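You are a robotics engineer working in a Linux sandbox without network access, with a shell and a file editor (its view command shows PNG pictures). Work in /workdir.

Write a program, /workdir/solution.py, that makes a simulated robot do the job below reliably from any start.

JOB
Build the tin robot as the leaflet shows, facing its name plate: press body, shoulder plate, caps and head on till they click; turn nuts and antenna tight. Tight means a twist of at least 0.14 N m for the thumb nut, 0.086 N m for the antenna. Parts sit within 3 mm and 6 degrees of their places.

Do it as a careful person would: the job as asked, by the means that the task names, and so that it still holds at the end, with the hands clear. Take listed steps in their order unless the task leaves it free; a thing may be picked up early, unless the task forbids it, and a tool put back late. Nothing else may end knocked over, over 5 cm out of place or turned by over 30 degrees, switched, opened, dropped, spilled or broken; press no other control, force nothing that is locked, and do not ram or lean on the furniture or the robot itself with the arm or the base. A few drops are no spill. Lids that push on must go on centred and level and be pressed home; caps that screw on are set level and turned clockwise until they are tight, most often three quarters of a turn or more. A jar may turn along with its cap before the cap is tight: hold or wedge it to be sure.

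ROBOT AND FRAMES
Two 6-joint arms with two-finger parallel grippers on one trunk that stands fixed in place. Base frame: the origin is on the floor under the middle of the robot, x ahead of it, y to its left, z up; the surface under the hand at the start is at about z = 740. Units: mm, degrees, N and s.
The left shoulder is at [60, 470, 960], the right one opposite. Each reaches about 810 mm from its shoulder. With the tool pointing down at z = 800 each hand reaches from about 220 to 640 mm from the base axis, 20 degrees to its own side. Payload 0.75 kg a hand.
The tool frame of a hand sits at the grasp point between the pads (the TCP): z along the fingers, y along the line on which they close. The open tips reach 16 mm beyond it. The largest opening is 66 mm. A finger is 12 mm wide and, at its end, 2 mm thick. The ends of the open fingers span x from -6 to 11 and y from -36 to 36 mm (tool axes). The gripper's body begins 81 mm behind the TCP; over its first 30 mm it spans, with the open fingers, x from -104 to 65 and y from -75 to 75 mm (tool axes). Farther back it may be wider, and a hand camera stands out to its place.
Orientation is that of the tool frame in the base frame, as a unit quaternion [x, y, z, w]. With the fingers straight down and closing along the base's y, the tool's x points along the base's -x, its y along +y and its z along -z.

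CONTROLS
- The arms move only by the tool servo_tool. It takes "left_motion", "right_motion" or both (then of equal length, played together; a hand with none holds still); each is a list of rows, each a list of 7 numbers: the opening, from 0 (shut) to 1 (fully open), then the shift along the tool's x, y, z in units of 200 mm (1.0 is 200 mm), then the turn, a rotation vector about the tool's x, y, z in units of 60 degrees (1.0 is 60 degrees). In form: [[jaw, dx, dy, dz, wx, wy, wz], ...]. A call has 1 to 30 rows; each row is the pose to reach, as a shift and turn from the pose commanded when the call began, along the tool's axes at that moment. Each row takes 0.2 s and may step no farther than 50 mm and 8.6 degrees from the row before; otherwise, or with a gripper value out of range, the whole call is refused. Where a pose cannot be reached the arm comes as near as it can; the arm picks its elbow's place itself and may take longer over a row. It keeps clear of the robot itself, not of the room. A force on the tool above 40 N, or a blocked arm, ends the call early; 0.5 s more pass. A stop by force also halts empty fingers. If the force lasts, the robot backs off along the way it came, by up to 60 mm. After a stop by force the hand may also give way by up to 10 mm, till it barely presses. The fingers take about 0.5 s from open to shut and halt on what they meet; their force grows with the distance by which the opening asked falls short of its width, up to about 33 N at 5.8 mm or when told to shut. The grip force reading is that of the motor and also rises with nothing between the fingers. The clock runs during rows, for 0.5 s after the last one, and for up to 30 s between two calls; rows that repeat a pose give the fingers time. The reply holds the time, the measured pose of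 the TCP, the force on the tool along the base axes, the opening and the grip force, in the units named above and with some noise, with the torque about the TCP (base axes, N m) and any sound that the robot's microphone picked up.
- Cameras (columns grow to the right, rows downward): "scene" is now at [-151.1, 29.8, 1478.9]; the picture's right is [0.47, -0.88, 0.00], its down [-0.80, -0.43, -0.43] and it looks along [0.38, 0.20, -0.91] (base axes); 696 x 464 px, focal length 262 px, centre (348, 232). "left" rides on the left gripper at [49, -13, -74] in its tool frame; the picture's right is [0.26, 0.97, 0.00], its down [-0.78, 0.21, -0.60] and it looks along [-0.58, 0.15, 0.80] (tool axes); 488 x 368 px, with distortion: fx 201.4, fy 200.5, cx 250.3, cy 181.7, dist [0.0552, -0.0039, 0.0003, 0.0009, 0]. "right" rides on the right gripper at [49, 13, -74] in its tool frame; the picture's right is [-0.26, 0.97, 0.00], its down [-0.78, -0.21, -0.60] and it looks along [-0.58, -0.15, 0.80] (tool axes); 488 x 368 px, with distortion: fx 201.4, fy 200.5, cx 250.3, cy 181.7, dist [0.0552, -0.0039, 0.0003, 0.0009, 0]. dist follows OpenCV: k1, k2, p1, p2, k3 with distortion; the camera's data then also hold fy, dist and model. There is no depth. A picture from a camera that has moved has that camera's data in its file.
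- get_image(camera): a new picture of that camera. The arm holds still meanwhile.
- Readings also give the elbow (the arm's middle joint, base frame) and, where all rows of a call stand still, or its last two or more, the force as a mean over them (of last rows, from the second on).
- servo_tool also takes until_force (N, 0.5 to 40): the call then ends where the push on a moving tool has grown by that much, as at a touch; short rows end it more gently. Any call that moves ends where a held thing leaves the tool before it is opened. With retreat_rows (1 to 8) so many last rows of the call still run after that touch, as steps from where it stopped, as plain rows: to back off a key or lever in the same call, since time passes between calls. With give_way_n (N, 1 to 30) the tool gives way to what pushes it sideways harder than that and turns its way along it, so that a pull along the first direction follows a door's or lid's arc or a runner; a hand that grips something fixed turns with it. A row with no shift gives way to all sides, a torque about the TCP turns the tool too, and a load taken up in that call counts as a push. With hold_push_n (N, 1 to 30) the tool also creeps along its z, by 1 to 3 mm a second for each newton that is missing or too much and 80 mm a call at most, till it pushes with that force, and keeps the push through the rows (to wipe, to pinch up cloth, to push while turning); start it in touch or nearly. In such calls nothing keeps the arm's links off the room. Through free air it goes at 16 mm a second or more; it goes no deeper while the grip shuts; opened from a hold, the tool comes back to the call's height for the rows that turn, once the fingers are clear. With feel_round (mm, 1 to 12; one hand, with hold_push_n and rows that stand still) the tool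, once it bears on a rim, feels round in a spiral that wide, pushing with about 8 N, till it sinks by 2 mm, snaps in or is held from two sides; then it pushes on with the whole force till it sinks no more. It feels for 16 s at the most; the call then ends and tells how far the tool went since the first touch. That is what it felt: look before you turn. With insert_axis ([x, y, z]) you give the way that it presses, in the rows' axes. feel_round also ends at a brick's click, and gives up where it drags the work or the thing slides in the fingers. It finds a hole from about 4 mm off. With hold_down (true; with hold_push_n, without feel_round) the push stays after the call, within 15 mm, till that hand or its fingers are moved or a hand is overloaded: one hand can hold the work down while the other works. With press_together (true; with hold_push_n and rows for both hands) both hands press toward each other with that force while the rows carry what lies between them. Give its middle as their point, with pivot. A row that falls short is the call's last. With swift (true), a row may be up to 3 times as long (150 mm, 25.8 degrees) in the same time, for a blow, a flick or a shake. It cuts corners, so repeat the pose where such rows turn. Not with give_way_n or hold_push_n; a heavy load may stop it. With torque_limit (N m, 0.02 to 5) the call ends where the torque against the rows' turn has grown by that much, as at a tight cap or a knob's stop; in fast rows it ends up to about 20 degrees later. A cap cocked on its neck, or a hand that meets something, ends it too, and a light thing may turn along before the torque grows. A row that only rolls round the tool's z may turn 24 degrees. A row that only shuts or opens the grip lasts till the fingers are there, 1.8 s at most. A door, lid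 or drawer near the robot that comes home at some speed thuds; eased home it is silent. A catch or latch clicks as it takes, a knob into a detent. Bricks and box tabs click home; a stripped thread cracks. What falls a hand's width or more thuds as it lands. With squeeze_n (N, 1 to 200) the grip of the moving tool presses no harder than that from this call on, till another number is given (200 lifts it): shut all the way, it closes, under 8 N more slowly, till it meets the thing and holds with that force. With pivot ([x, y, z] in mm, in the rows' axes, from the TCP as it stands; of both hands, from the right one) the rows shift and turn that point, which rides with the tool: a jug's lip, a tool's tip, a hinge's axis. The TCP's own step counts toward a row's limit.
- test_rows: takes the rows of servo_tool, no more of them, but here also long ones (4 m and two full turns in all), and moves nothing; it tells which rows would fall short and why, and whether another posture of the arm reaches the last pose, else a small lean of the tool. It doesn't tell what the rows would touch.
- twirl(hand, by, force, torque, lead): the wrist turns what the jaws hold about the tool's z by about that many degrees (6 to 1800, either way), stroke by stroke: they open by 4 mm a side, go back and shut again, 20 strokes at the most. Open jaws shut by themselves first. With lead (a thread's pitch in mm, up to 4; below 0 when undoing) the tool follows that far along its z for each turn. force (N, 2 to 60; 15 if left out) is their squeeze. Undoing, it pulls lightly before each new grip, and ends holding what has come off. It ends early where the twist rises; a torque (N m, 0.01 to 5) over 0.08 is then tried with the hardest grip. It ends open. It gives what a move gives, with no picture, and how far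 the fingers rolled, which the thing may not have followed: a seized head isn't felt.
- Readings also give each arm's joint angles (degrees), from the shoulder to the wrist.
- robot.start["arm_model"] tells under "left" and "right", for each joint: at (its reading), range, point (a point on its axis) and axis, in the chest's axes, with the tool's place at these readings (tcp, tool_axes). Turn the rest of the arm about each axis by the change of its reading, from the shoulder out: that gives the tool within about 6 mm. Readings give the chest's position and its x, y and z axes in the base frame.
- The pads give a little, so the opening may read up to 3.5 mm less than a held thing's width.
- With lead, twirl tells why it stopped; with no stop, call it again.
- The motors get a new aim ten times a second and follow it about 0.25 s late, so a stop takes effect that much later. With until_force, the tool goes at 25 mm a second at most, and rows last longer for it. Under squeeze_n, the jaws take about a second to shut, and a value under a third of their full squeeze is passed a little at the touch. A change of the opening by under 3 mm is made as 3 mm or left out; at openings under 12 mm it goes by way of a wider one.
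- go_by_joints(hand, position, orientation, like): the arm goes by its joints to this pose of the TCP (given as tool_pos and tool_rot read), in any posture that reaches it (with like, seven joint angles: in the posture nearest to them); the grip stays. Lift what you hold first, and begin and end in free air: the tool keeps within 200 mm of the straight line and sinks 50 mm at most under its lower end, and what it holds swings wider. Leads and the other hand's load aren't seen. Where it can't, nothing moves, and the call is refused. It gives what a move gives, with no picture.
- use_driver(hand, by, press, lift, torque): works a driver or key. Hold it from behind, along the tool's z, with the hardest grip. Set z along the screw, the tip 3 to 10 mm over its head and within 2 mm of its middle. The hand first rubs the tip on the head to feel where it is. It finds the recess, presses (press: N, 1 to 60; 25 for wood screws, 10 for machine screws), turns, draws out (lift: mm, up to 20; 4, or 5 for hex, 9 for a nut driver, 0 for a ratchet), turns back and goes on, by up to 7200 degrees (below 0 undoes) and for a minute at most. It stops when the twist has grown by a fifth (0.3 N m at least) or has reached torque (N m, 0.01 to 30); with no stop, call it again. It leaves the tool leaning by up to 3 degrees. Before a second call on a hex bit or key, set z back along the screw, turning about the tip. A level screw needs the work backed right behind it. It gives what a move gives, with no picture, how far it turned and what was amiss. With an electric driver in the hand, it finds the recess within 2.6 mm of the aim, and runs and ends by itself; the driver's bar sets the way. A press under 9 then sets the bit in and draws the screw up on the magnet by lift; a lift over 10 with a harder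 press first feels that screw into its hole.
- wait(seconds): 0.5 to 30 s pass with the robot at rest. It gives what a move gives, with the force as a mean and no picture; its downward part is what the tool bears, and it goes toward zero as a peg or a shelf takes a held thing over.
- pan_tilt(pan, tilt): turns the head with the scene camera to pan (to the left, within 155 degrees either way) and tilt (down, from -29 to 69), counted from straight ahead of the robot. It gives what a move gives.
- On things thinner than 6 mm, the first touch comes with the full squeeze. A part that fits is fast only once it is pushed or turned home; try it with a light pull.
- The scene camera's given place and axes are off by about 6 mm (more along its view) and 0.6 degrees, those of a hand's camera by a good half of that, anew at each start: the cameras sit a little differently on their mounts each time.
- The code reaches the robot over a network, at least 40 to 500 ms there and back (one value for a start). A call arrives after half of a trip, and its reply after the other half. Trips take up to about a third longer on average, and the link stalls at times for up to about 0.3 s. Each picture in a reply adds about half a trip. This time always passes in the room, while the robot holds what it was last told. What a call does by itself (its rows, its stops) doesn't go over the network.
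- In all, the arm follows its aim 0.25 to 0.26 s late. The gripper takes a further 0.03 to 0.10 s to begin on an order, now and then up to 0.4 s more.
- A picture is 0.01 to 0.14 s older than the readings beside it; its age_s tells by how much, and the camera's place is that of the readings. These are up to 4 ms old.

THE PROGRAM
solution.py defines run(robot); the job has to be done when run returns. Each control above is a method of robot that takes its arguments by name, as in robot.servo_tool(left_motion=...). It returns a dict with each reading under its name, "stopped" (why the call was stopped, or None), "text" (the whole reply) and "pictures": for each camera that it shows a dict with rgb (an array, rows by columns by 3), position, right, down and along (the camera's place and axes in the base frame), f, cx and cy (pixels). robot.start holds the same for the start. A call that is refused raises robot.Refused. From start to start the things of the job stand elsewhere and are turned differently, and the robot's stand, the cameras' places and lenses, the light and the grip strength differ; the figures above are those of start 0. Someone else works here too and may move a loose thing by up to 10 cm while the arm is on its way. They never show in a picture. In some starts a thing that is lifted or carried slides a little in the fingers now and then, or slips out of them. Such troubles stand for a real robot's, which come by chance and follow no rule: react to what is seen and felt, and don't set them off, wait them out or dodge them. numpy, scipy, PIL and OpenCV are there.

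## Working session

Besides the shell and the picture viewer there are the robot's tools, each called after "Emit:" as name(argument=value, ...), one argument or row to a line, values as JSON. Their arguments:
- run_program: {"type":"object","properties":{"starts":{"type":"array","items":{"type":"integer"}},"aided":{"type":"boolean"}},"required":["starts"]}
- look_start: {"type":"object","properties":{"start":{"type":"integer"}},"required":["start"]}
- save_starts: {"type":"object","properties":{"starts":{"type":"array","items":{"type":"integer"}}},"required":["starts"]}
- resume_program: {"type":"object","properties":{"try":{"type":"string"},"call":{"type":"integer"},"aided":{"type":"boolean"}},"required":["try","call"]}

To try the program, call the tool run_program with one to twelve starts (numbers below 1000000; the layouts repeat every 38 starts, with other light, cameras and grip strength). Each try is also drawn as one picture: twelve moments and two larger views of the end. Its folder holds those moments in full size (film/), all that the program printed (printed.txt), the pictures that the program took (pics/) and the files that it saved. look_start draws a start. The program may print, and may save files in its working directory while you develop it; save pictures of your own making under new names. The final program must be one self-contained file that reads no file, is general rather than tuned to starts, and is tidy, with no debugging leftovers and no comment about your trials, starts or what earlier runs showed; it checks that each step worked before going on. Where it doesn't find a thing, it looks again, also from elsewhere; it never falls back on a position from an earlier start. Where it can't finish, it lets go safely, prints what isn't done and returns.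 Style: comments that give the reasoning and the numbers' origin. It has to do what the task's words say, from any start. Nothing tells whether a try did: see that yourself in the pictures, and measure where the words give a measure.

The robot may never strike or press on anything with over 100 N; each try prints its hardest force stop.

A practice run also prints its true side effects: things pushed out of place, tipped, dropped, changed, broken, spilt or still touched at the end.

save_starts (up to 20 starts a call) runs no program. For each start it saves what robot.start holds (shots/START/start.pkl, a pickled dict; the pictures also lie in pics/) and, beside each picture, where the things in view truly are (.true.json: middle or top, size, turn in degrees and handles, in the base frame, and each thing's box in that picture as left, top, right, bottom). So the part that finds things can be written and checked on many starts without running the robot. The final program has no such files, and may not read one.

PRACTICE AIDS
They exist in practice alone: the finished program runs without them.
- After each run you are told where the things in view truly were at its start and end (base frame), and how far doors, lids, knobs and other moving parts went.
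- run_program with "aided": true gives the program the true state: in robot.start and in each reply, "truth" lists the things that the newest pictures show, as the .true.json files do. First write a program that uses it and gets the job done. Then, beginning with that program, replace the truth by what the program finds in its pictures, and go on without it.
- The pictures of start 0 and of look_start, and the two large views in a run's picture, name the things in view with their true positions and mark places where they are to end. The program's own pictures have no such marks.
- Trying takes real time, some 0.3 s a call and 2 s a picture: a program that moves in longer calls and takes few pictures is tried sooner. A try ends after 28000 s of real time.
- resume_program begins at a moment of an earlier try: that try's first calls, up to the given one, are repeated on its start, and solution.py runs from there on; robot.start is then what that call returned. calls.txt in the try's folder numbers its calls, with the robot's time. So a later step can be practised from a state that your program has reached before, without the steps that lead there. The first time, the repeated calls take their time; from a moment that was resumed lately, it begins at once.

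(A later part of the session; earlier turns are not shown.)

```bash
cd /workdir && cat src/h_handle.py
```

```text
# ---------------------------------------------------------------------------
# Picking parts up and setting them down, till the left hand holds one as it is to go on.
# ---------------------------------------------------------------------------

PAD = np.array([3.0, 0.0, 12.2])    # The middle of the pads in the tool's axes, 4 mm from the fingertips.
STEEPEST = 56                       # With more lean than this, the cameras come down to the table.


class Grip:
    """Two faces to take a part by. A grip that isn't `final` only serves to move or turn the part.

    A `flat` grip is for a thin part that has fallen over: the fingertips' corners take it by its edges.
    With it, the part has to be let go `short` of its place, as the fingers are in the way."""

    def __init__(self, centre, axis, width, final=True, room=22.0, pad=PAD, flat=False, short=0.0):
        self.centre, self.axis, self.width, self.final = np.array(centre, float), axis, width, final
        self.room, self.pad, self.flat, self.short = room, pad, flat, short


ON_AXIS = PAD * [0, 1, 1]           # What is to be twirled has to sit on the wrist's axis.
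GRIPS = {
    # A rod slips out of the narrow fingertips when the stand is slid, so it is taken 16 mm deeper, and aslant.
    'stand': [Grip((s * 22, 6, 41), X, 5.6, room=14, pad=PAD - 16 * Z) for s in BOTH],
    'foot': [Grip((0, 0, 9), Y, 56.4), Grip((0, 0, 9), X, 31.4, False)],
    'leg': [Grip((0, 0, 36), X, 24), Grip((0, 0, 41), X, 24, False, pad=PAD + 1.5 * Z)],
    'hip': [Grip((0, 0, 9.8), Y, 45.1, room=12), Grip((0, 0, 2.5), Y, 56, False)],
    'nut': [Grip((0, 0, 8.5), X, 19.4, pad=ON_AXIS)],
    # The body lies on its only side that is narrow enough for the fingers, so it is turned by a side wall.
    'body': [Grip((0, 0, 62), Y, 56)] + [Grip((x, y, z), X, 4, False, 18) for y, z, x in product((-12, 12), (66, 6), (-38, 38))],
    'motor': [Grip((0, 0, 30), X, 35.2), Grip((0, 0, 30), Y, 25.3), Grip((0, 0, 17), X, 35.2, False),
              Grip((0, 0, 17), Y, 25.3, False)],
    # Held at the outer end of its wing, the key leaves room for a hand that leans over the body.
    'key': [Grip((2, 0, 4), Y, 3.8), Grip((6, 0, 9), Y, 3.8), Grip((0, 0, 10), X, 25.4, room=14, flat=True, short=11.5)],
    'panel': [Grip((0, 0, 30), Y, 3.8), Grip((0, 0, 29), X, 55.8, flat=True)],
    'shoulder': [Grip((0, 0, 29), Y, 11.8), Grip((0, 0, 29), X, 11.8)],
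    'arm': [Grip((0, 0, 8.5), X, 20.8), Grip((0, -30, 8), X, 14.3, False)],
    'cap': [Grip((0, 0, 6.5), X, 21)],
    'ring': [Grip((0, 0, 6), X, 29.8)],
    # The pads have to cover the head's round ears, or they slide off them.
    'head': [Grip((0, 0, 28), Y, 41.6), Grip((0, 0, 20.3), X, 53.8, False, pad=PAD - 5 * Z)],
    'crown': [Grip((0, 0, 6), X, 31.4), Grip((0, 0, 3.5), X, 31.4, False)],
    'antenna': [Grip((0, 0, 8.5), X, 17.4, pad=ON_AXIS)],
}


class Grasp:
    """A grip with a direction for the hand; H is the tool's pose in the part's frame.

    The hand is spun about the part's z, skewed off the faces, and tilted about the line that it shuts on.
    A slewed grasp is also turned off the faces about the direction `up`; it only serves to fetch a far part nearer."""

    def __init__(self, grip, spin, tilt, skew=0, slew=0, up=Z, room=None):
        self.grip, self.spin, self.tilt, self.skew, self.slew = grip, spin, tilt, skew, slew
        self.across = turn(Z, spin)[:3, :3] @ grip.axis
        axes = turn(up, slew)[:3, :3] @ np.c_[np.cross(self.across, -Z), self.across, -Z]
        self.H = pose(grip.centre, axes) @ turn(X, skew) @ turn(Y, tilt) @ shift(*-grip.pad)
        self.gape = min(grip.width / math.cos(slew * RAD) + (room or grip.room) + 0.3 * abs(slew), Arm.FULL)


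@cache
def grasps(kind):
    spins = range(0, 360, ROUND if REPEAT.get(kind) == ROUND or kind == 'stand' else 180)
    # What stands in the rack can't be turned, but has some play in its slot; a skew gives 20 mm more reach.
    skews = (0, -6, 6) if kind in RACKED else (0,)
    tilts = [*range(-170, 181, 10), -55, -45, 45, 55]
    return [Grasp(grip, spin, tilt, skew) for grip in GRIPS[kind] for spin in spins for tilt in tilts for skew in skews
            if not grip.flat or abs(tilt) >= 40 and not skew]


class Handler(Finder):
    BACK = 45.0     # The hand looks from this far before a grasp, and leaves by as much.

    def tool_for(self, P, grasp):
        """The tool's pose for a grasp, lifted where a fingertip would come within 1.3 mm of the table."""
        T = P @ grasp.H
        lowest = apply(T, [(x, y * grasp.grip.width / 2, 16.2) for x in (-1.3, 8.6) for y in BOTH])[:, 2].min()
        return raised(T, np.clip(TABLE_Z + 1.3 - lowest, 0, 7 if grasp.grip.flat else 3))

    def room(self, arm, part, P, grasp, obstacles):
        """The readings for a grasp of the part at P, and the least gap on the way in; None if it can't be done."""
        T = self.tool_for(P, grasp)
        q = arm.posture(T)
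        if q is None:
            return None
        way = [q] + [arm.posture(U, q, 2.0) for U in (T @ shift(0, 0, -20), T @ shift(0, 0, -self.BACK), raised(T, 30))]
        if any(p is None for p in way):
            return None
        gape = grasp.gape
        balls = np.concatenate([arm.balls(p, gape) for p in way[:3]])
        if balls[:, 2].min() < TABLE_Z + 1.5 or part.shape.gaps(apply(inv(P), balls[:, :3]), balls[:, 3]).min() < 0:
            return None
        # The fingertips may come close to the table; for this test they are lifted off it.
        balls[:, 2] = np.maximum(balls[:, 2], np.where(balls[:, 3] < 5, TABLE_Z + 12, 0))
        gap = self.gaps(arm, balls, obstacles, ()).min()
        return (q, gap) if gap > 2.5 else None

    def holds(self, arm, part, P, obstacles, options):
        """Yields those of the grasps that the arm can take the part by, with their costs; upright and near ones first."""
        if not options:
            return
        tools = P @ np.array([g.H for g in options])
        wrists = tools[:, :3, 3] - tools[:, :3, 2] * arm.linkage.hand - arm.linkage.shoulder
        lean, span = np.degrees(np.arccos(np.clip(-tools[:, 2, 2], -1, 1))), np.linalg.norm(wrists, axis=1)
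        # The camera is best on the shoulder's side of the hand, where the wrist's roll is in its middle.
        roll = np.abs(wrap(np.degrees(np.arctan2(-tools[:, 1, 0], -tools[:, 0, 0]) - np.arctan2(wrists[:, 1], wrists[:, 0]))))
        costs = lean + 0.1 * roll + 0.3 * np.maximum(span - 560, 0) + 0.2 * np.maximum(300 - span, 0)
        costs += [6 * abs(grasp.skew) + abs(grasp.slew) + 3 * GRIPS[part.kind].index(grasp.grip)
                  + 100 * grasp.grip.flat for grasp in options]
        for k in np.argsort(costs):
            if lean[k] < STEEPEST and span[k] < 605 and abs(tools[k, 2, 1]) < 0.2:
                found = self.room(arm, part, P, options[k], obstacles)
                if found:
                    yield costs[k] + 3 * max(10 - found[1], 0), options[k]

    def best_holds(self, arm, part, obstacles, options, count=8):
        return sorted(islice(self.holds(arm, part, part.T, obstacles, options), count), key=lambda hold: hold[0])

    def spots(self, part, arm, obstacles):
        """Free places on the table for the part: near it, and well within the left arm's reach."""
        grid = np.stack(np.meshgrid(np.arange(200, 720, 15.0), np.arange(-600, 850, 15.0)), -1).reshape(-1, 2)
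        radius = np.linalg.norm(np.sort(part.shape.high - part.shape.low)[1:]) / 2
        grid = grid[self.beyond_table(grid) < -min(radius, 35) - 20]
        P, gaps = np.c_[grid, np.full(len(grid), TABLE_Z + 10)], np.full(len(grid), 30.0)
        for T, shape in obstacles:
            gaps = np.minimum(gaps, shape.gaps(apply(inv(T), P), np.full(len(P), radius)))
        reach, own = (np.linalg.norm(grid - a.linkage.shoulder[:2], axis=1) for a in (self.left, arm))
        costs = (0.15 * np.linalg.norm(grid - part.centre[:2], axis=1) - 2 * gaps + np.maximum(reach - 520, 0)
                 + 0.5 * np.maximum(320 - reach, 0) + 0.3 * np.maximum(own - 560, 0))
        chosen = []
        for k in np.argsort(costs):
            if gaps[k] > 10 and own[k] < 720 and all(np.linalg.norm(grid[k] - spot) > 35 for spot in chosen):
                chosen.append(grid[k])
                if len(chosen) == 30:
                    break
        return chosen

    def places(self, arm, part, grasp, up, spot, obstacles):
        """Yields the poses in which the arm can set the part down from this grasp, with `up` upward."""
        if grasp.H[:3, 2] @ up > -math.cos(STEEPEST * RAD):
            return
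        options = []
        for yaw in range(0, 360, 20):
            P = shift(*spot) @ turn(Z, yaw) @ resting(part.shape, up)
            T = P @ grasp.H
            if np.linalg.norm(T[:3, 3] - T[:3, 2] * arm.linkage.hand - arm.linkage.shoulder) < 605:
                q = arm.posture(T)
                if q is not None:
                    options.append((abs(q[3]) + 0.3 * abs(q[5]) + 2 * max(45 - q[2], 0) + max(30 - q[4], 0), yaw, P))
        for _, _, P in sorted(options)[:10]:
            found = self.room(arm, part, P, grasp, obstacles)
            if found and found[1] > 6:
                yield P

    def next_move(self, part, finals, keep_out=(), ignored=()):
        """The arm and the grasp for the part's next move, and where to set it down (None: it stays in the hand).

        `finals` are the grasps that the part can go on with. With `keep_out`, it only has to leave those shapes.
        Returns None if no move gains anything."""
        obstacles = self.obstacles([part, part.host, *ignored])
        if not keep_out:
            for _, grasp in self.best_holds(self.left, part, obstacles, finals):
                return self.left, grasp, None
        up, later, every = part.T[2, :3], self.obstacles([part]) + list(keep_out), grasps(part.kind)
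        righting = [grasp for grasp in every if grasp.H[2, 2] < -math.cos(52 * RAD)]

        def upright(grasp, lean=40):
            # Where the hand would have to lean by over 45 degrees, the part is set down aslant and rocks upright.
            way = -grasp.H[:3, 2]
            return turn(np.cross(Z, way), angle_between(way, Z) - lean)[:3, 2] if way[2] < 0.7 else Z

        def can(arms, P, options):
            return any(next(self.holds(arm, part, P, later, options), None) for arm in arms)

        def nearer(P):
            reach, was = (np.linalg.norm((T[:3, 3] - self.left.linkage.shoulder)[:2]) for T in (P, part.T))
            return up[2] < 0.9 or bool(keep_out) or reach < was - 40 or can([self.left], P, every[::7]) and not can([self.left], part.T, every)

        # In the order of how much a move gains: which grasps serve, which way is up then, and what must hold there.
        aims = [(righting, upright, lambda P: can([self.left], P, finals)), (righting, upright, nearer)]
        if part.kind in RACKED and up[2] < 0.9:
            aims = [(every, lambda grasp: up, lambda P: can([self.left], P, finals))]
        if up[2] < -0.5:
            # What lies upside down is first set on its side; what can't stand there, aslant on an edge, to tip upright.
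            lean = 52 if len(RESTS[part.kind]) == 2 else 40
            aims.append(([g for g in every if 0.5 < g.H[2, 2] < 0.65], lambda grasp: upright(grasp, lean), lambda P: True))
        if up[2] < 0.9:
            aims.append((every, lambda grasp: up, lambda P: can(self.arms, P, righting)))
        slewed = (Grasp(g.grip, g.spin, g.tilt, 0, slew, up) for g in every for slew in (0, -15, 15, -30, 30, -45, 45)
                  if abs(g.across @ up) < 0.1 and g.H[:3, 2] @ up < -0.5 and (g.grip.width > 5 or not slew) and part.host is None)
        aims.append((slewed, lambda grasp: up, lambda P: can(self.arms, P, righting)))
        for options, upward, serves in aims:
            options = list(options)
            picks = [(cost, arm, grasp) for arm in self.arms for cost, grasp in self.best_holds(arm, part, obstacles, options)]
            # A hand that leans reaches farther, so such grasps are tried too, after the best.
            picks += [(cost + 100, arm, grasp) for arm in self.arms for cost, grasp in
                      self.best_holds(arm, part, obstacles, [g for g in options if abs(g.tilt) >= 30], 4)]
            spots = {arm: self.spots(part, arm, later) for arm in {pick[1] for pick in picks}}
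            for first, last in ((0, 4), (4, 30)):
                for _, arm, grasp in sorted(picks, key=lambda pick: pick[0]):
                    for spot in spots[arm][first:last]:
                        tries = 1 if REPEAT.get(part.kind) == ROUND and upward(grasp) is Z else 5
                        for P in islice(self.places(arm, part, grasp, upward(grasp), spot, later), tries):
                            if serves(settled(part.shape, P)):
                                return arm, grasp, P
        return None

    def sight(self, arm, part, search):
        """Measures a loose part from where the hand is."""
        self.belief.loosen(part.guess, [1, 1, 0, 0, 0, 1.5] if part.host is None else np.full(6, 0.3))
        together = [part] + [other for other in self.parts if other.root is part.root and other is not part]
        if self.look([arm], together, reaches=(8, 4, 2), search=search)[part] < FOUND + 0.1:
            if part.built and part.host:
                raise Trouble('the %s is not seen in its place' % part.kind)
            self.seek(arm, part)

    def close_on(self, arm, part, grasp):
        """Grips the part. Returns False, with the hand still empty, if the part isn't where it was."""
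        planned, grip = part.T, grasp.grip
        self.park(arm.other)
        self.travel(arm, arm.posture(self.tool_for(planned, grasp) @ shift(0, 0, -self.BACK), None, 0.5), Arm.FULL)
        for search in (24, 0, 0):
            before = part.T
            self.sight(arm, part, search)
            T = self.tool_for(part.T, grasp)
            if (np.linalg.norm(part.centre - apply(planned, part.shape.centre)) > 25
                    or not self.room(arm, part, part.T, grasp, self.obstacles([part, part.host]))):
                return False
            change = to_step(inv(before) @ part.T)
            if np.linalg.norm(change[:3]) < 3 and np.linalg.norm(change[3:]) < 6:
                break
            arm.glide(T @ shift(0, 0, -35))
        part.ups = RESTS[part.kind]
        # On a part that lies flat, the fingertips brush the table.
        T = raised(T, -2 * grip.flat)
        arm.land(T @ shift(0, 0, -30), T, 5, grasp.gape, not grip.flat)
        miss = to_step(inv(T) @ arm.T)
        note('  grasp miss', miss, arm.force, arm.bias)
        if miss[2] < -4 - grip.flat:
            arm.glide(T @ shift(0, 0, -self.BACK))
            raise Trouble('the fingers met something on the way to the %s' % part.kind)
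        arm.grip(0)
        for height in (2, 4):
            # Fingers that stay too wide have caught a wider step of the part, just below the grip.
            if arm.opening > grip.width + 1.5 and not grasp.slew and not grip.flat:
                note('  too wide', arm.opening)
                arm.grip(grasp.gape)
                arm.land(raised(T, height + 8), raised(T, height), 3)
                arm.grip(0)
        # The pads give, so the opening reads up to 3.5 mm under the width.
        if not max(grip.width - 5, 0.3) < arm.opening < (grasp.gape - 3 if grasp.slew else grip.width + 1.5):
            width = arm.opening
            arm.grip(grasp.gape)
            arm.glide(arm.T @ shift(0, 0, -self.BACK))
            raise Trouble('the fingers shut to %.1f mm on the %s' % (width, part.kind))
        return True

    def pick(self, arm, part, grasp):
        if not self.close_on(arm, part, grasp):
            return False
        # The shutting fingers centre the part and square it up.
        held, grip = inv(arm.T) @ part.T, grasp.grip
        middle, across = apply(held, grip.centre), held[:3, :3] @ grasp.across
        squared = turn(np.cross(across, Y), angle_between(across, Y) * (0.6 if grasp.slew else 1))
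        held = shift(middle[0], 0, middle[2]) @ squared @ shift(*-middle) @ held
        self.put(part, arm, held, [1.2, 0.3, 0.8, 1.5, 2, 1], grip.pad)
        arm.grasp = grasp
        arm.glide(raised(arm.T, 30), step=10)
        self.gauge([arm], part)
        return True

    def empty(self, arm):
        width = arm.grasp.grip.width
        return arm.opening < max(min(width - 6, 0.7 * width), 0.3)

    def gauge(self, viewers, part, beside=(), enough=0.62):
        """Measures how the part sits in the hand. Till `enough` of its edges are found, it tries slides and swings."""
        arm = part.host
        if self.empty(arm):
            raise Trouble('the %s has left the fingers' % part.kind)
        if arm.grasp.slew:
            return
        for viewer in viewers:
            viewer.shoot()
        self.belief.loosen(part.guess, [0.6, 0.1, 0.6, 0.5, 1, 0.3])
        start, results = self.belief.save(), []
        slides = [(0, 0, 0)] + [(x, z, a) for a in (0, -12, 12) for x, z in ((0, 4), (4, 2), (-4, 2), (0, 8), (0, -4))]
        for x, z, angle in slides:
            self.belief.restore(start)
            if results:
                self.belief.loosen(part.guess, [2, 0.5, 2, 2, 6, 2])
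                part.guess.move([x, 0, z, 0, angle, 0])
            results.append((self.fit(viewers, [part, *beside], (8, 4, 2))[part], self.belief.save()))
            if results[-1][0] > enough:
                break
            if len(results) == 1 and part in self.hidden:
                return
        found, best = max(results, key=lambda result: result[0] + 0.08 * (result is results[0]))
        self.belief.restore(best)
        note('  in hand', to_step(arm.grasp.H @ inv(arm.T) @ part.T), arm.opening)
        if found < FOUND:
            raise Trouble('the %s is not seen in the fingers' % part.kind)

    def let_go(self, arm, gape, back):
        arm.grip(gape)
        arm.glide(arm.T @ shift(0, 0, -back), step=12)

    def lowered(self, arm, P):
        """The part's pose P, turned about the upright so that the hand keeps the heading that was planned for it."""
        M = P @ arm.grasp.H @ inv(arm.T) @ arm.held.T @ inv(P)
        middle = shift(*apply(P, arm.held.shape.centre))
        return middle @ turn(Z, heading([M[0, 0] + M[1, 1], M[1, 0] - M[0, 1]])) @ inv(middle) @ P

    def set_down(self, arm, P, blind=False):
        part = arm.held
        self.park(arm.other)
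        start = arm.posture(raised(self.lowered(arm, P) @ inv(part.T) @ arm.T, 25), None, 0.5)
        if start is None:
            raise Trouble('the %s can not be set down as it is held' % part.kind)
        self.travel(arm, start)
        if not blind:
            self.gauge([arm], part)
        P = self.lowered(arm, P)
        T = P @ inv(part.T) @ arm.T
        # It is aimed 1 mm into the table, so that the part surely stands before the fingers open.
        arm.land(raised(T, 15), raised(T, -1), 3, free=False)
        note('  set down miss', to_step(inv(T) @ arm.T), arm.force)
        P = shift(*((part.centre - apply(P, part.shape.centre)) * [1, 1, 0])) @ P
        self.lay(part, settled(part.shape, P), 2, 3 + abs(arm.grasp.slew) / 2)
        self.let_go(arm, arm.grasp.gape, self.BACK)
        if 0.17 < part.T[2, 2] < (1.1 if part.kind in RACKED else 0.9):
            point = part.centre
            self.lose(part)
            self.inspect(point)
            if not part.guess:
                raise Trouble('the %s was not seen again after it tipped over' % part.kind)

    def put_away(self, arm):
        """Sets down what the hand holds, whichever way it can; how it then lies has to be seen anew."""
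        part = arm.held
        obstacles = self.obstacles()
        spots = self.spots(part, arm, obstacles)
        for up in [Z, *RESTS[part.kind]]:
            for P in islice((P for spot in spots for P in self.places(arm, part, arm.grasp, up, spot, obstacles)), 1):
                self.set_down(arm, P, blind=True)
                part.ups = RESTS[part.kind]
                return
        raise Trouble('there is no place to set the %s down' % part.kind)

    def loose(self):
        return [part for part in self.parts if part.host is None and not part.built and part.kind != 'rack']

    def upright_grasps(self, part):
        return [g for g in grasps(part.kind) if g.grip.final and not g.tilt]

    def make_room(self, part, finals, keep_out):
        """Moves away a loose neighbour that keeps the hands from the part. Returns False if there is none."""
        others = [other for other in self.loose() if other is not part]
        move = self.next_move(part, finals, keep_out, others)
        hands_room = [(shift(*part.centre[:2], TABLE_Z), Shape(rod(360, 0, 100, BLACK)))]
        for other in others if move else []:
            if not self.room(move[0], part, part.T, move[1], [(other.T, other.shape)]):
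                note('blocker', other.kind, other.centre)
                self.fetch(other, self.upright_grasps(other), [*keep_out, *hands_room], False)
                return True
        return False

    def fetch(self, part, finals, keep_out=(), may_clear=True):
        """Moves the part till the left hand holds it by a final grasp, or till it has left the shapes `keep_out`."""
        for _ in range(8):
            move = self.next_move(part, finals, keep_out)
            if move is None:
                if may_clear and self.make_room(part, finals, keep_out):
                    continue
                raise Trouble('no hand can get at the %s' % part.kind)
            arm, grasp, place = move
            note('move', part.kind, arm.side, grasp.grip.centre, grasp.spin, grasp.tilt, grasp.slew, part.centre, place is not None and place[:3, 3])
            if self.pick(arm, part, grasp):
                if place is None:
                    return
                self.set_down(arm, place)
                if keep_out:
                    return
        raise Trouble('the %s could not be brought to hand' % part.kind)
```

```bash
cd /workdir && cat src/g_find.py
```

```text
# ---------------------------------------------------------------------------
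# Finding the parts: the scene camera shows where something lies, and a hand's camera what it is.
# ---------------------------------------------------------------------------

def grown(mask, by):
    return cv2.dilate(mask.astype(np.uint8), cv2.getStructuringElement(cv2.MORPH_ELLIPSE, (2 * by + 1,) * 2)) > 0


def opened(mask, size):
    """The mask without what is thinner than `size` pixels."""
    return ndimage.grey_opening(mask, size)


def islands(mask):
    """The mask's connected pieces, the largest first, each as an array of pixels (column, row)."""
    labels, count = ndimage.label(mask, np.ones((3, 3)))
    return sorted((np.argwhere(labels == k + 1)[:, ::-1] for k in range(count)), key=len, reverse=True)


def posed(family, P):
    return [(P @ T, shape) for T, shape in family]


class View:
    """A picture with its camera's pose C, for comparing whole areas of colour."""

    def __init__(self, picture, C):
        self.picture, self.C, self.gains = picture, C, {}
        self.grid = np.dstack(np.meshgrid(np.arange(picture.width), np.arange(picture.height)))
        self.rays = (picture.rays(self.grid) @ C[:3, :3].T).reshape(picture.height, picture.width, 3)
        # A hole or a small black thing takes on the hue round it, but it is darker than any shadow.
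        light = picture.tint[..., 2]
        self.pit = ramp(ndimage.grey_closing(light, 13) - light, 0.3, 0.7)
        self.bare = ramp(np.hypot(*np.moveaxis(picture.tint[..., :2], 2, 0)), 0.16, 0.07) * ramp(light, -1.3, -0.9) * (1 - self.pit)
        self.green = self.bare > 0.4

    def ground(self, uv, height=0.0):
        """Where the pixels lie on a level this far above the table."""
        rays = self.picture.rays(uv) @ self.C[:3, :3].T
        return self.C[:3, 3] + rays * (TABLE_Z + height - self.C[2, 3]) / np.minimum(rays[:, 2:], -0.05)

    def pixels(self, points):
        return self.picture.project(apply(inv(self.C), points))

    def paint(self, bodies, window=np.s_[:, :], margin=0.0):
        """The colours that these posed shapes would show in a window of the picture; -1 where there is none."""
        rays = self.rays[window].reshape(-1, 3)
        depth, colours = (TABLE_Z - 10 - self.C[2, 3]) / np.minimum(rays[:, 2], -1e-6), np.full(len(rays), -1)
        for T, shape in bodies:
            d, c = (shape if margin else shape.painted).cast(apply(inv(T), self.C[:3, 3]), rays @ T[:3, :3], margin)
            colours[d < depth] = c[d < depth]
            depth = np.minimum(depth, d)
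        return colours.reshape(self.rays[window].shape[:2])

    def window(self, bodies, samples=999):
        """The part of the picture that holds the shapes, thinned out to about so many samples a side."""
        uv = self.pixels(np.concatenate([apply(T, shape.vertices) for T, shape in bodies]))
        low, high = (np.clip(c, 0, [self.picture.width, self.picture.height]).astype(int) for c in (uv.min(0) - 1, uv.max(0) + 2))
        step = 1 + (high - low).max() // samples
        return np.s_[low[1]:high[1]:step, low[0]:high[0]:step]

    def gain(self, colour):
        """What a pixel says for a shape that has this colour there: 1.3 if it has it too, -1 if it is bare table."""
        if colour not in self.gains:
            like = self.picture.likeness
            if colour == HOLE:
                # A hole shows its dark wall or the table, but not the bright paint round it.
                gain = 0.3 + np.maximum(1 - np.max([like(c) for c in (RED, BLUE, YELLOW, ORANGE)], axis=0), self.pit)
            elif colour == BLACK:
                gain = 0.3 + np.maximum(like(colour), self.pit) - 1.3 * self.bare
            else:
                # Steel mirrors the table, so the table's colour says less against it.
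                gain = 0.3 + like(colour) * (1 - self.pit) - (0.7 if colour == STEEL else 1.3) * self.bare
            self.gains[colour] = gain.astype(np.float32)
        return self.gains[colour]


class Draft:
    """One answer to what a blob is: a part with its riders, at the pose P."""

    def __init__(self, part, family, rest, P):
        self.part, self.family, self.rest, self.P = part, family, rest, P

    def settle(self, view, blob):
        """Slides the draft to where it explains the most. Returns False if its size or main colour rules it out."""
        # The first pass only centres it, since its size in the picture changes with its place.
        for nudges in ([0], np.linspace(-0.4, 0.4, 9)):
            bodies = posed(self.family, self.P)
            window = view.window(bodies, 3 * len(nudges) + 10)
            colours, area = view.paint(bodies, window), window[0].step ** 2
            uv, colours = view.grid[window][colours >= 0], colours[colours >= 0]
            main = np.bincount(np.r_[colours, TABLE]).argmax()
            # Of a steel part, the blob may hold no more than the face that doesn't mirror the table.
            if not (0.35 < len(uv) * area / len(blob) < (5 if main == STEEL else 2.8)
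                    and view.picture.likeness(main)[blob[:, 1], blob[:, 0]].mean() > 0.12):
                return False
            shifts = blob.mean(0) - uv.mean(0) + np.array(list(product(nudges, nudges))) * math.sqrt(len(uv) * area)
            gains = area * sum(sample(view.gain(c), uv[colours == c][:, None] + shifts).sum(0) for c in np.unique(colours))
            self.gain = gains.max()
            self.move(view, view.pixels(apply(self.P, self.part.shape.centre)) + shifts[gains.argmax()], self.P)
        return True

    def move(self, view, uv, P):
        """Lays the draft on the table with its middle at a pixel, turned as P is."""
        M = P @ inv(self.rest)
        spot = view.ground(uv, apply(self.rest, self.part.shape.centre)[2] - TABLE_Z)[0]
        self.P = shift(*spot[:2]) @ turn(Z, heading([M[0, 0] + M[1, 1], M[1, 0] - M[0, 1]])) @ self.rest

    def sharpen(self, view, fingers):
        """Fits the draft's edges, with some freedom off the table for a camera that isn't calibrated yet."""
        middle = shift(*apply(self.P, self.part.shape.centre))
        guess = Guess(middle)
        sightings = [Sighting(view.picture, shape, [inv(view.C), guess, inv(middle) @ T]) for T, shape in posed(self.family, self.P)]
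        Belief((guess, [4, 4, 5, 2, 2, 9])).fit(sightings + fingers, (8, 4, 2))
        self.support = max(s.support for s in sightings)
        self.show(view, guess.value @ inv(middle) @ self.P)

    def show(self, view, fitted):
        """Paints the draft at the pose that was fitted, and sums up what the picture says for it."""
        self.fitted, bodies = fitted, posed(self.family, fitted)
        self.move(view, view.pixels(apply(fitted, self.part.shape.centre)), fitted)
        window = view.window(bodies)
        self.colours = np.full(view.green.shape, -1)
        self.colours[window] = view.paint(bodies, window)
        self.gain = sum(view.gain(c)[self.colours == c].sum() for c in np.unique(self.colours) if c >= 0)
        self.quality = self.gain / 1.3 / max((self.colours >= 0).sum(), 1)
        return self

    def reversed(self, view):
        """The draft turned end for end within the same outline, so that only its marks can tell the two apart."""
        middle = self.part.shape.centre
        fitted = self.fitted @ shift(*middle) @ turn(self.rest[2, :3], 180) @ shift(*-middle)
        return Draft(self.part, self.family, self.rest, None).show(view, fitted)

    def same(self, other):
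        if other.rest is not self.rest:
            return False
        repeat = REPEAT.get(self.part.kind, 360) if abs(self.rest[2, 2]) > 0.9 else 180 if self.part.kind in ENDS_ALIKE else 360
        return abs(wrap(heading((self.P @ inv(other.P))[:3, 0]) * 360 / repeat)) * repeat / 360 < 20

    def lead_over(self, other, view):
        """How many pixels speak for this draft against the other, leaving out slivers along the edges."""
        differ = opened(self.colours != other.colours, 2)
        own, rival = self.colours[differ], other.colours[differ]
        # Brightness counts for a third, as it changes with the shade.
        mine, theirs, seen = (tint * [1, 1, 0.3] for tint in (TINTS[own], TINTS[rival], view.picture.tint[differ]))
        votes = ((2 * seen - mine - theirs) * (mine - theirs)).sum(1) / (((mine - theirs) ** 2).sum(1) + 1e-6)
        holes = (own == HOLE) * 1 - (rival == HOLE)
        return np.where(holes, holes * (2 * view.pit[differ] - 1), np.clip(votes, -1, 1)).sum()


class Finder(Scene):
    # Till the parts are found, the hands stay above the tallest of them, the stand's rods.
    UNKNOWN = (shift(500, 0, TABLE_Z), Shape(box(1000, 2000, 0, 100, BLACK)))
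    SURE = 12       # A wrong draft leads by a few pixels at the most.
    sought = ()     # The parts that the last search did not find.
    scene_error = np.eye(4)     # The scene camera's true pose in the frame of its given one.

    def family(self, root):
        return [(inv(root.T) @ part.T, part.shape) for part in self.kit if part.root is root]

    def missing(self):
        return [part for part in self.kit if part.host is None and not part.guess]

    def identify(self, view, blob, fingers):
        """The draft that explains the blob best, with its lead over the next best; None if there is none."""
        ways = {(part.kind, *(up.round(1) + 0)): (part, up) for part in self.kit if part.host is None for up in part.ups}
        drafts = []
        for part, up in ways.values():
            family, rest = self.family(part), resting(part.shape, up)
            for yaw in range(0, REPEAT.get(part.kind, 360) if abs(up[2]) > 0.9 else 360, 15):
                draft = Draft(part, family, rest, None)
                draft.move(view, blob.mean(0), turn(Z, yaw) @ rest)
                if draft.settle(view, blob):
                    drafts.append(draft)
                elif yaw == 0:
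                    break
        best = []
        for draft in sorted(drafts, key=lambda draft: -draft.gain):
            if (sum(other.rest is draft.rest for other in best) < 4 and len(best) < 12 + 3 * len(draft.part.ups)
                    and draft.gain > 0.4 * max([other.gain for other in best] + [0]) and not any(map(draft.same, best))):
                best.append(draft)
        for draft in best:
            draft.sharpen(view, fingers)
        best = sorted((draft for draft in best if draft.support > 0.45), key=lambda draft: -draft.gain)
        best[1:1] = [draft.reversed(view) for draft in best[:1]]
        best = [draft for k, draft in enumerate(best) if not any(map(draft.same, best[:k]))]
        for draft in best:
            draft.lead = min((draft.lead_over(other, view) for other in best if other is not draft), default=99)
        note_drafts(view, blob, best)
        return max(best, key=lambda draft: draft.lead, default=None)

    def beyond_table(self, points):
        return (points[..., :2] @ self.table[:, :2].T + self.table[:, 2]).max(-1)

    def scan(self, arm, point, hunches):
        """Finds what the arm's last picture shows besides the known parts.

        A thing that is partly hidden, or that could as well be another, waits for a better view. If there
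        is such a thing near the point, its place is returned, and what it seems to be is added to `hunches`."""
        picture, C = arm.picture, arm.T @ arm.mount.value
        known = sorted((part for part in self.parts if not isinstance(part.root.host, Arm)
                        and 0 < apply(inv(C), part.centre)[2] < 330
                        and picture.inside(picture.project(apply(inv(C), part.centre)))), key=lambda part: -part.shape.radius)
        if known:
            found = self.fit([arm], known, (8, 4, 2), 20)
            known = [part for part in known if found[part] > FOUND or part in self.hidden or part.built]
        view, fingers = View(picture, arm.T @ arm.mount.value), self.fingers(arm, arm)
        hiding = [(view.C @ follow(s.chain)[0], s.shape) for s in fingers]
        blocked = grown(view.paint(hiding, margin=1.0) >= 0, 3) | ~picture.inside(view.grid, 2)
        # The leaflet's place is known only roughly, so its outline is taken from the picture: a wide area without green.
        behind = (view.paint(self.fixtures[:2], margin=15.0) >= 0) & grown(opened(~opened(view.green, 5), 35), 3)
        behind |= self.beyond_table(view.ground(view.grid)).reshape(blocked.shape) > 60
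        rest = ~view.green & ~blocked & ~behind & (view.paint([(part.T, part.shape) for part in known], margin=3.0) < 0)
        tried = []

        def blobs(mask):
            for blob in islands(opened(mask, 2)):
                spot = view.ground(blob.mean(0), 12)[0]
                # The smallest part covers 200 square millimetres, and steel may show only by half.
                if (len(blob) > 30 and len(blob) * (apply(inv(view.C), spot)[2] / picture.f[0]) ** 2 > 100
                        and np.linalg.norm(spot - view.C[:3, 3]) < 330 and self.beyond_table(spot) < 10):
                    yield blob, spot, np.linalg.norm(view.ground(blob, 12) - point, axis=1).min() < 35

        # Things that overlap in the picture are told apart by their colours.
        for colour in (None, BLUE, RED, YELLOW, WOOD, BLACK, None):
            for blob, spot, wanted in blobs(rest if colour is None else rest & (picture.likeness(colour) > 0.5)):
                if not self.missing() or any(np.linalg.norm(spot - other) < 8 for other in tried):
                    continue
                tried.append(spot)
                draft = self.identify(view, blob, fingers)
                # A piece of a large part can look like a small one, so a small one has to be seen whole.
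                if (not draft or draft.lead <= self.SURE and not wanted
                        or grown(blocked, 1)[draft.colours >= 0].mean() > 0.2 * (draft.part.shape.radius > 45)):
                    continue
                part = self.adopt(arm, draft, known)
                if part and draft.lead > self.SURE:
                    known += [member for member in self.kit if member.root is part]
                    rest &= ~grown(draft.colours >= 0, 3)
                    note('  found', part.kind, part.centre, part.T[2, :3], heading(part.T[:3, 0]))
                elif part:
                    hunches.append((draft.lead, part, part.T))
                    self.forget(part)
        return next((spot for _, spot, wanted in blobs(rest) if wanted and self.missing()), None)

    def adopt(self, arm, draft, seen):
        """Takes the draft for a known part of its kind that should be near there, or else for a missing one."""
        kin = [part for part in self.kit if part.kind == draft.part.kind and part.host is None and part not in seen]
        spot = apply(draft.P, draft.part.shape.centre)
        kin = [part for part in kin if part.guess and np.linalg.norm(part.centre - spot) < 45] + [part for part in kin if not part.guess]
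        if not kin:
            return None
        part, saved = kin[0], self.belief.save()
        before = dict(vars(part))
        self.lay(part, draft.P, 25, 10)
        # The right shape has some 70 to 85 % of its edges in the picture, a wrong one up to 55 %.
        if self.fit([arm], [member for member in self.kit if member.root is part], (4, 2))[part] > 0.6:
            return part
        self.belief.restore(saved)
        vars(part).update(before)
        return None

    def viewpoint(self, arm, point, yaws, pitches):
        facing = heading(point - arm.linkage.shoulder)
        for yaw, pitch, distance in product(yaws, pitches, (225, 255, 290)):
            q = arm.posture(self.aimed(arm, point, downward(point, facing + yaw, pitch), distance, (0, -0.4)))
            if q is not None and self.gaps(arm, arm.balls(q, Arm.FULL), self.obstacles(), ()).min() > 15:
                return q
        return None

    def inspect(self, point):
        """Looks at a point from above, then from round about, till it is clear what lies there."""
        arms = sorted((arm for arm in self.arms if not arm.held),
                      key=lambda arm: np.linalg.norm(point - arm.linkage.shoulder) + 120 * self.parked(arm))
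        hunches, aslant, views = [], (30, 20, 10, 0, 40), 0
        for arm, (yaws, pitches) in product(arms, (((0, 25, -25), (0, 12, 25, 40)), ((60, 40), aslant), ((-60, -40), aslant),
                                                   ((0, 15, -15), aslant), ((130, 100), aslant), ((-130, -100), aslant))):
            q = self.viewpoint(arm, point, yaws, pitches) if views < 6 else None
            if q is not None:
                self.park(arm.other)
                self.travel(arm, q, Arm.FULL)
                arm.shoot()
                note_view(self, arm, point)
                point, views = self.scan(arm, point, hunches), views + 1
                if point is None:
                    return
        for _, part, T in sorted(hunches, key=lambda hunch: -hunch[0])[:1]:
            if not part.guess:
                note('  hunch', part.kind, T[:3, 3])
                self.lay(part, T, 6, 4)

    def overview(self):
        """A picture of the whole table, with the pixels that the arms cover."""
        picture = Picture(self.robot.get_image(camera='scene')['pictures']['scene'])
        view = View(picture, picture.read @ self.scene_error)
        view.arms = np.zeros_like(view.green)
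        for *centre, radius in np.concatenate([arm.balls() for arm in self.arms]):
            way = centre - view.C[:3, 3]
            view.arms |= view.rays @ unit(way) > math.cos((radius + 25) / np.linalg.norm(way))
        return view

    def map_table(self, view):
        """The table is the hull of the largest green area, and the leaflet the largest white area on it."""
        top = cv2.convexHull(islands(opened(view.green, 3))[0].astype(np.int32))
        self.table = ConvexHull(view.ground(top)[:, :2]).equations
        tint = view.picture.tint
        white = (tint[..., 0] + tint[..., 1] > 0.15) & (np.abs(tint[..., 0] - tint[..., 1]) < 0.2) & (tint[..., 2] > 0.05)
        white &= cv2.fillConvexPoly(np.zeros(white.shape, np.uint8), top, 1) > 0
        sheet = islands(ndimage.binary_closing(white, np.ones((3, 3))))[0]
        foot = view.ground([(u, sheet[sheet[:, 0] == u, 1].max() + 0.5) for u in np.unique(sheet[:, 0])])
        # Parts in front of the leaflet notch its foot line, so the line that the most points lie on is taken.
        lines = [(a, unit(b - a)) for a, b in zip(foot, foot[len(foot) // 3:])]
        near = max((np.abs(np.cross(way, foot - a)[:, 2]) < 6 for a, way in lines), key=np.sum)
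        slope, offset = np.polyfit(foot[near, 1], foot[near, 0], 1)
        y = (foot[near, 1].min() + foot[near, 1].max()) / 2
        self.fixtures[1:] = [(shift(slope * y + offset, y, TABLE_Z) @ turn(Z, -heading([1, slope])), LEAFLET)]

    def calibrate(self, view):
        """The hands' cameras have placed the parts to some 2 mm, which tells where the scene camera truly is."""
        camera = Guess(view.C)
        Belief((camera, [6, 6, 10, 0.6, 0.6, 0.6])).fit(
            [Sighting(view.picture, part.shape, [Back(camera), part.T]) for part in self.parts], (9, 6, 3, 2))
        self.scene_error = inv(view.picture.read) @ camera.value
        note('scene', to_step(self.scene_error), self.fixtures[1][0][:2, 3])
        self.map_table(View(view.picture, camera.value))
        note('leaflet', self.fixtures[1][0][:2, 3])

    def gone(self, view, part):
        """Whether the scene picture shows bare table where the part should be, give or take 15 mm."""
        bodies = posed(self.family(part), part.T)
        window = view.window(bodies)
        own = view.paint(bodies, window) >= 0
        return own.any() and grown(opened(~view.green, 2), 4)[window][own].mean() < 0.4

    def leads(self, view):
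        """Points at which the scene picture shows something besides the known parts."""
        known = view.paint([body for body in self.obstacles() if body is not self.UNKNOWN], margin=9.0) >= 0
        inside = self.beyond_table(view.ground(view.grid)).reshape(known.shape) < -8
        blobs = islands(opened(~view.green & inside & ~known & ~view.arms, 2))
        return [view.ground(blob.mean(0), 12)[0] for blob in blobs if len(blob) > 7]

    def blind_spots(self, view):
        """Points round which the scene picture doesn't show all of the table, the most hidden first."""
        grid = np.array(list(product(range(220, 800, 95), range(-650, 800, 95), [TABLE_Z + 12])))
        round_about = (grid[:, None] + np.array(list(product(*[range(-45, 46, 15)] * 2, [-12])))).reshape(-1, 3)
        free = self.beyond_table(round_about) < 0
        for T, shape in self.obstacles():
            if shape is not self.UNKNOWN[1]:
                free &= shape.gaps(apply(inv(T), round_about + 5 * Z), np.zeros(len(free))) > 12
        hidden = (sample(~view.green * np.float32(1), view.pixels(round_about)) * free).reshape(len(grid), -1).mean(1)
        return [grid[k] for k in np.argsort(-hidden) if hidden[k] > 0.03]

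    def take_stock(self, needed):
        """Checks that the loose parts are still where they were, and looks for the missing ones.

        Only for the parts that are `needed` does it also search what the scene camera can't see."""
        if self.table is not None:
            view = self.overview()
            for part in self.parts:
                if part.host is None and self.gone(view, part):
                    note('gone', part.kind, part.centre)
                    self.forget(part)
        if not any(part in needed or part not in self.sought for part in self.missing()):
            return
        for arm in self.arms:
            self.park(arm)
        self.left.call('pan_tilt', pan=0, tilt=50)
        view, visited, first = self.overview(), [self.left.T[:3, 3]], self.scene_error is Finder.scene_error
        if first:
            self.map_table(view)

        def fresh(points):
            return [p for p in points if cdist([p], visited).min() > 20
                    and min(np.linalg.norm((p - arm.linkage.shoulder)[:2]) for arm in self.arms) < 800]

        self.fixtures.append(self.UNKNOWN)
        try:
            while self.missing():
                points = sorted(fresh(self.leads(view)), key=lambda p: np.linalg.norm(p - visited[-1]))
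                if not points and any(part in needed for part in self.missing()):
                    points = fresh(self.blind_spots(view))
                if not points:
                    break
                visited.append(points[0])
                note('lead', points[0], len(points), [part.kind for part in self.missing()][:4])
                self.inspect(points[0])
        finally:
            self.fixtures.pop()
        if first:
            self.calibrate(view)
        self.sought = self.missing()
        for part in self.sought:
            self.lose(part)

    def seek(self, arm, part):
        """The part is not where it was thought to be; it may still be in the picture."""
        point, root = part.centre, part.root
        self.forget(root)
        self.scan(arm, point, [])
        if not root.guess:
            raise Trouble('the %s is not where it was' % root.kind)
```

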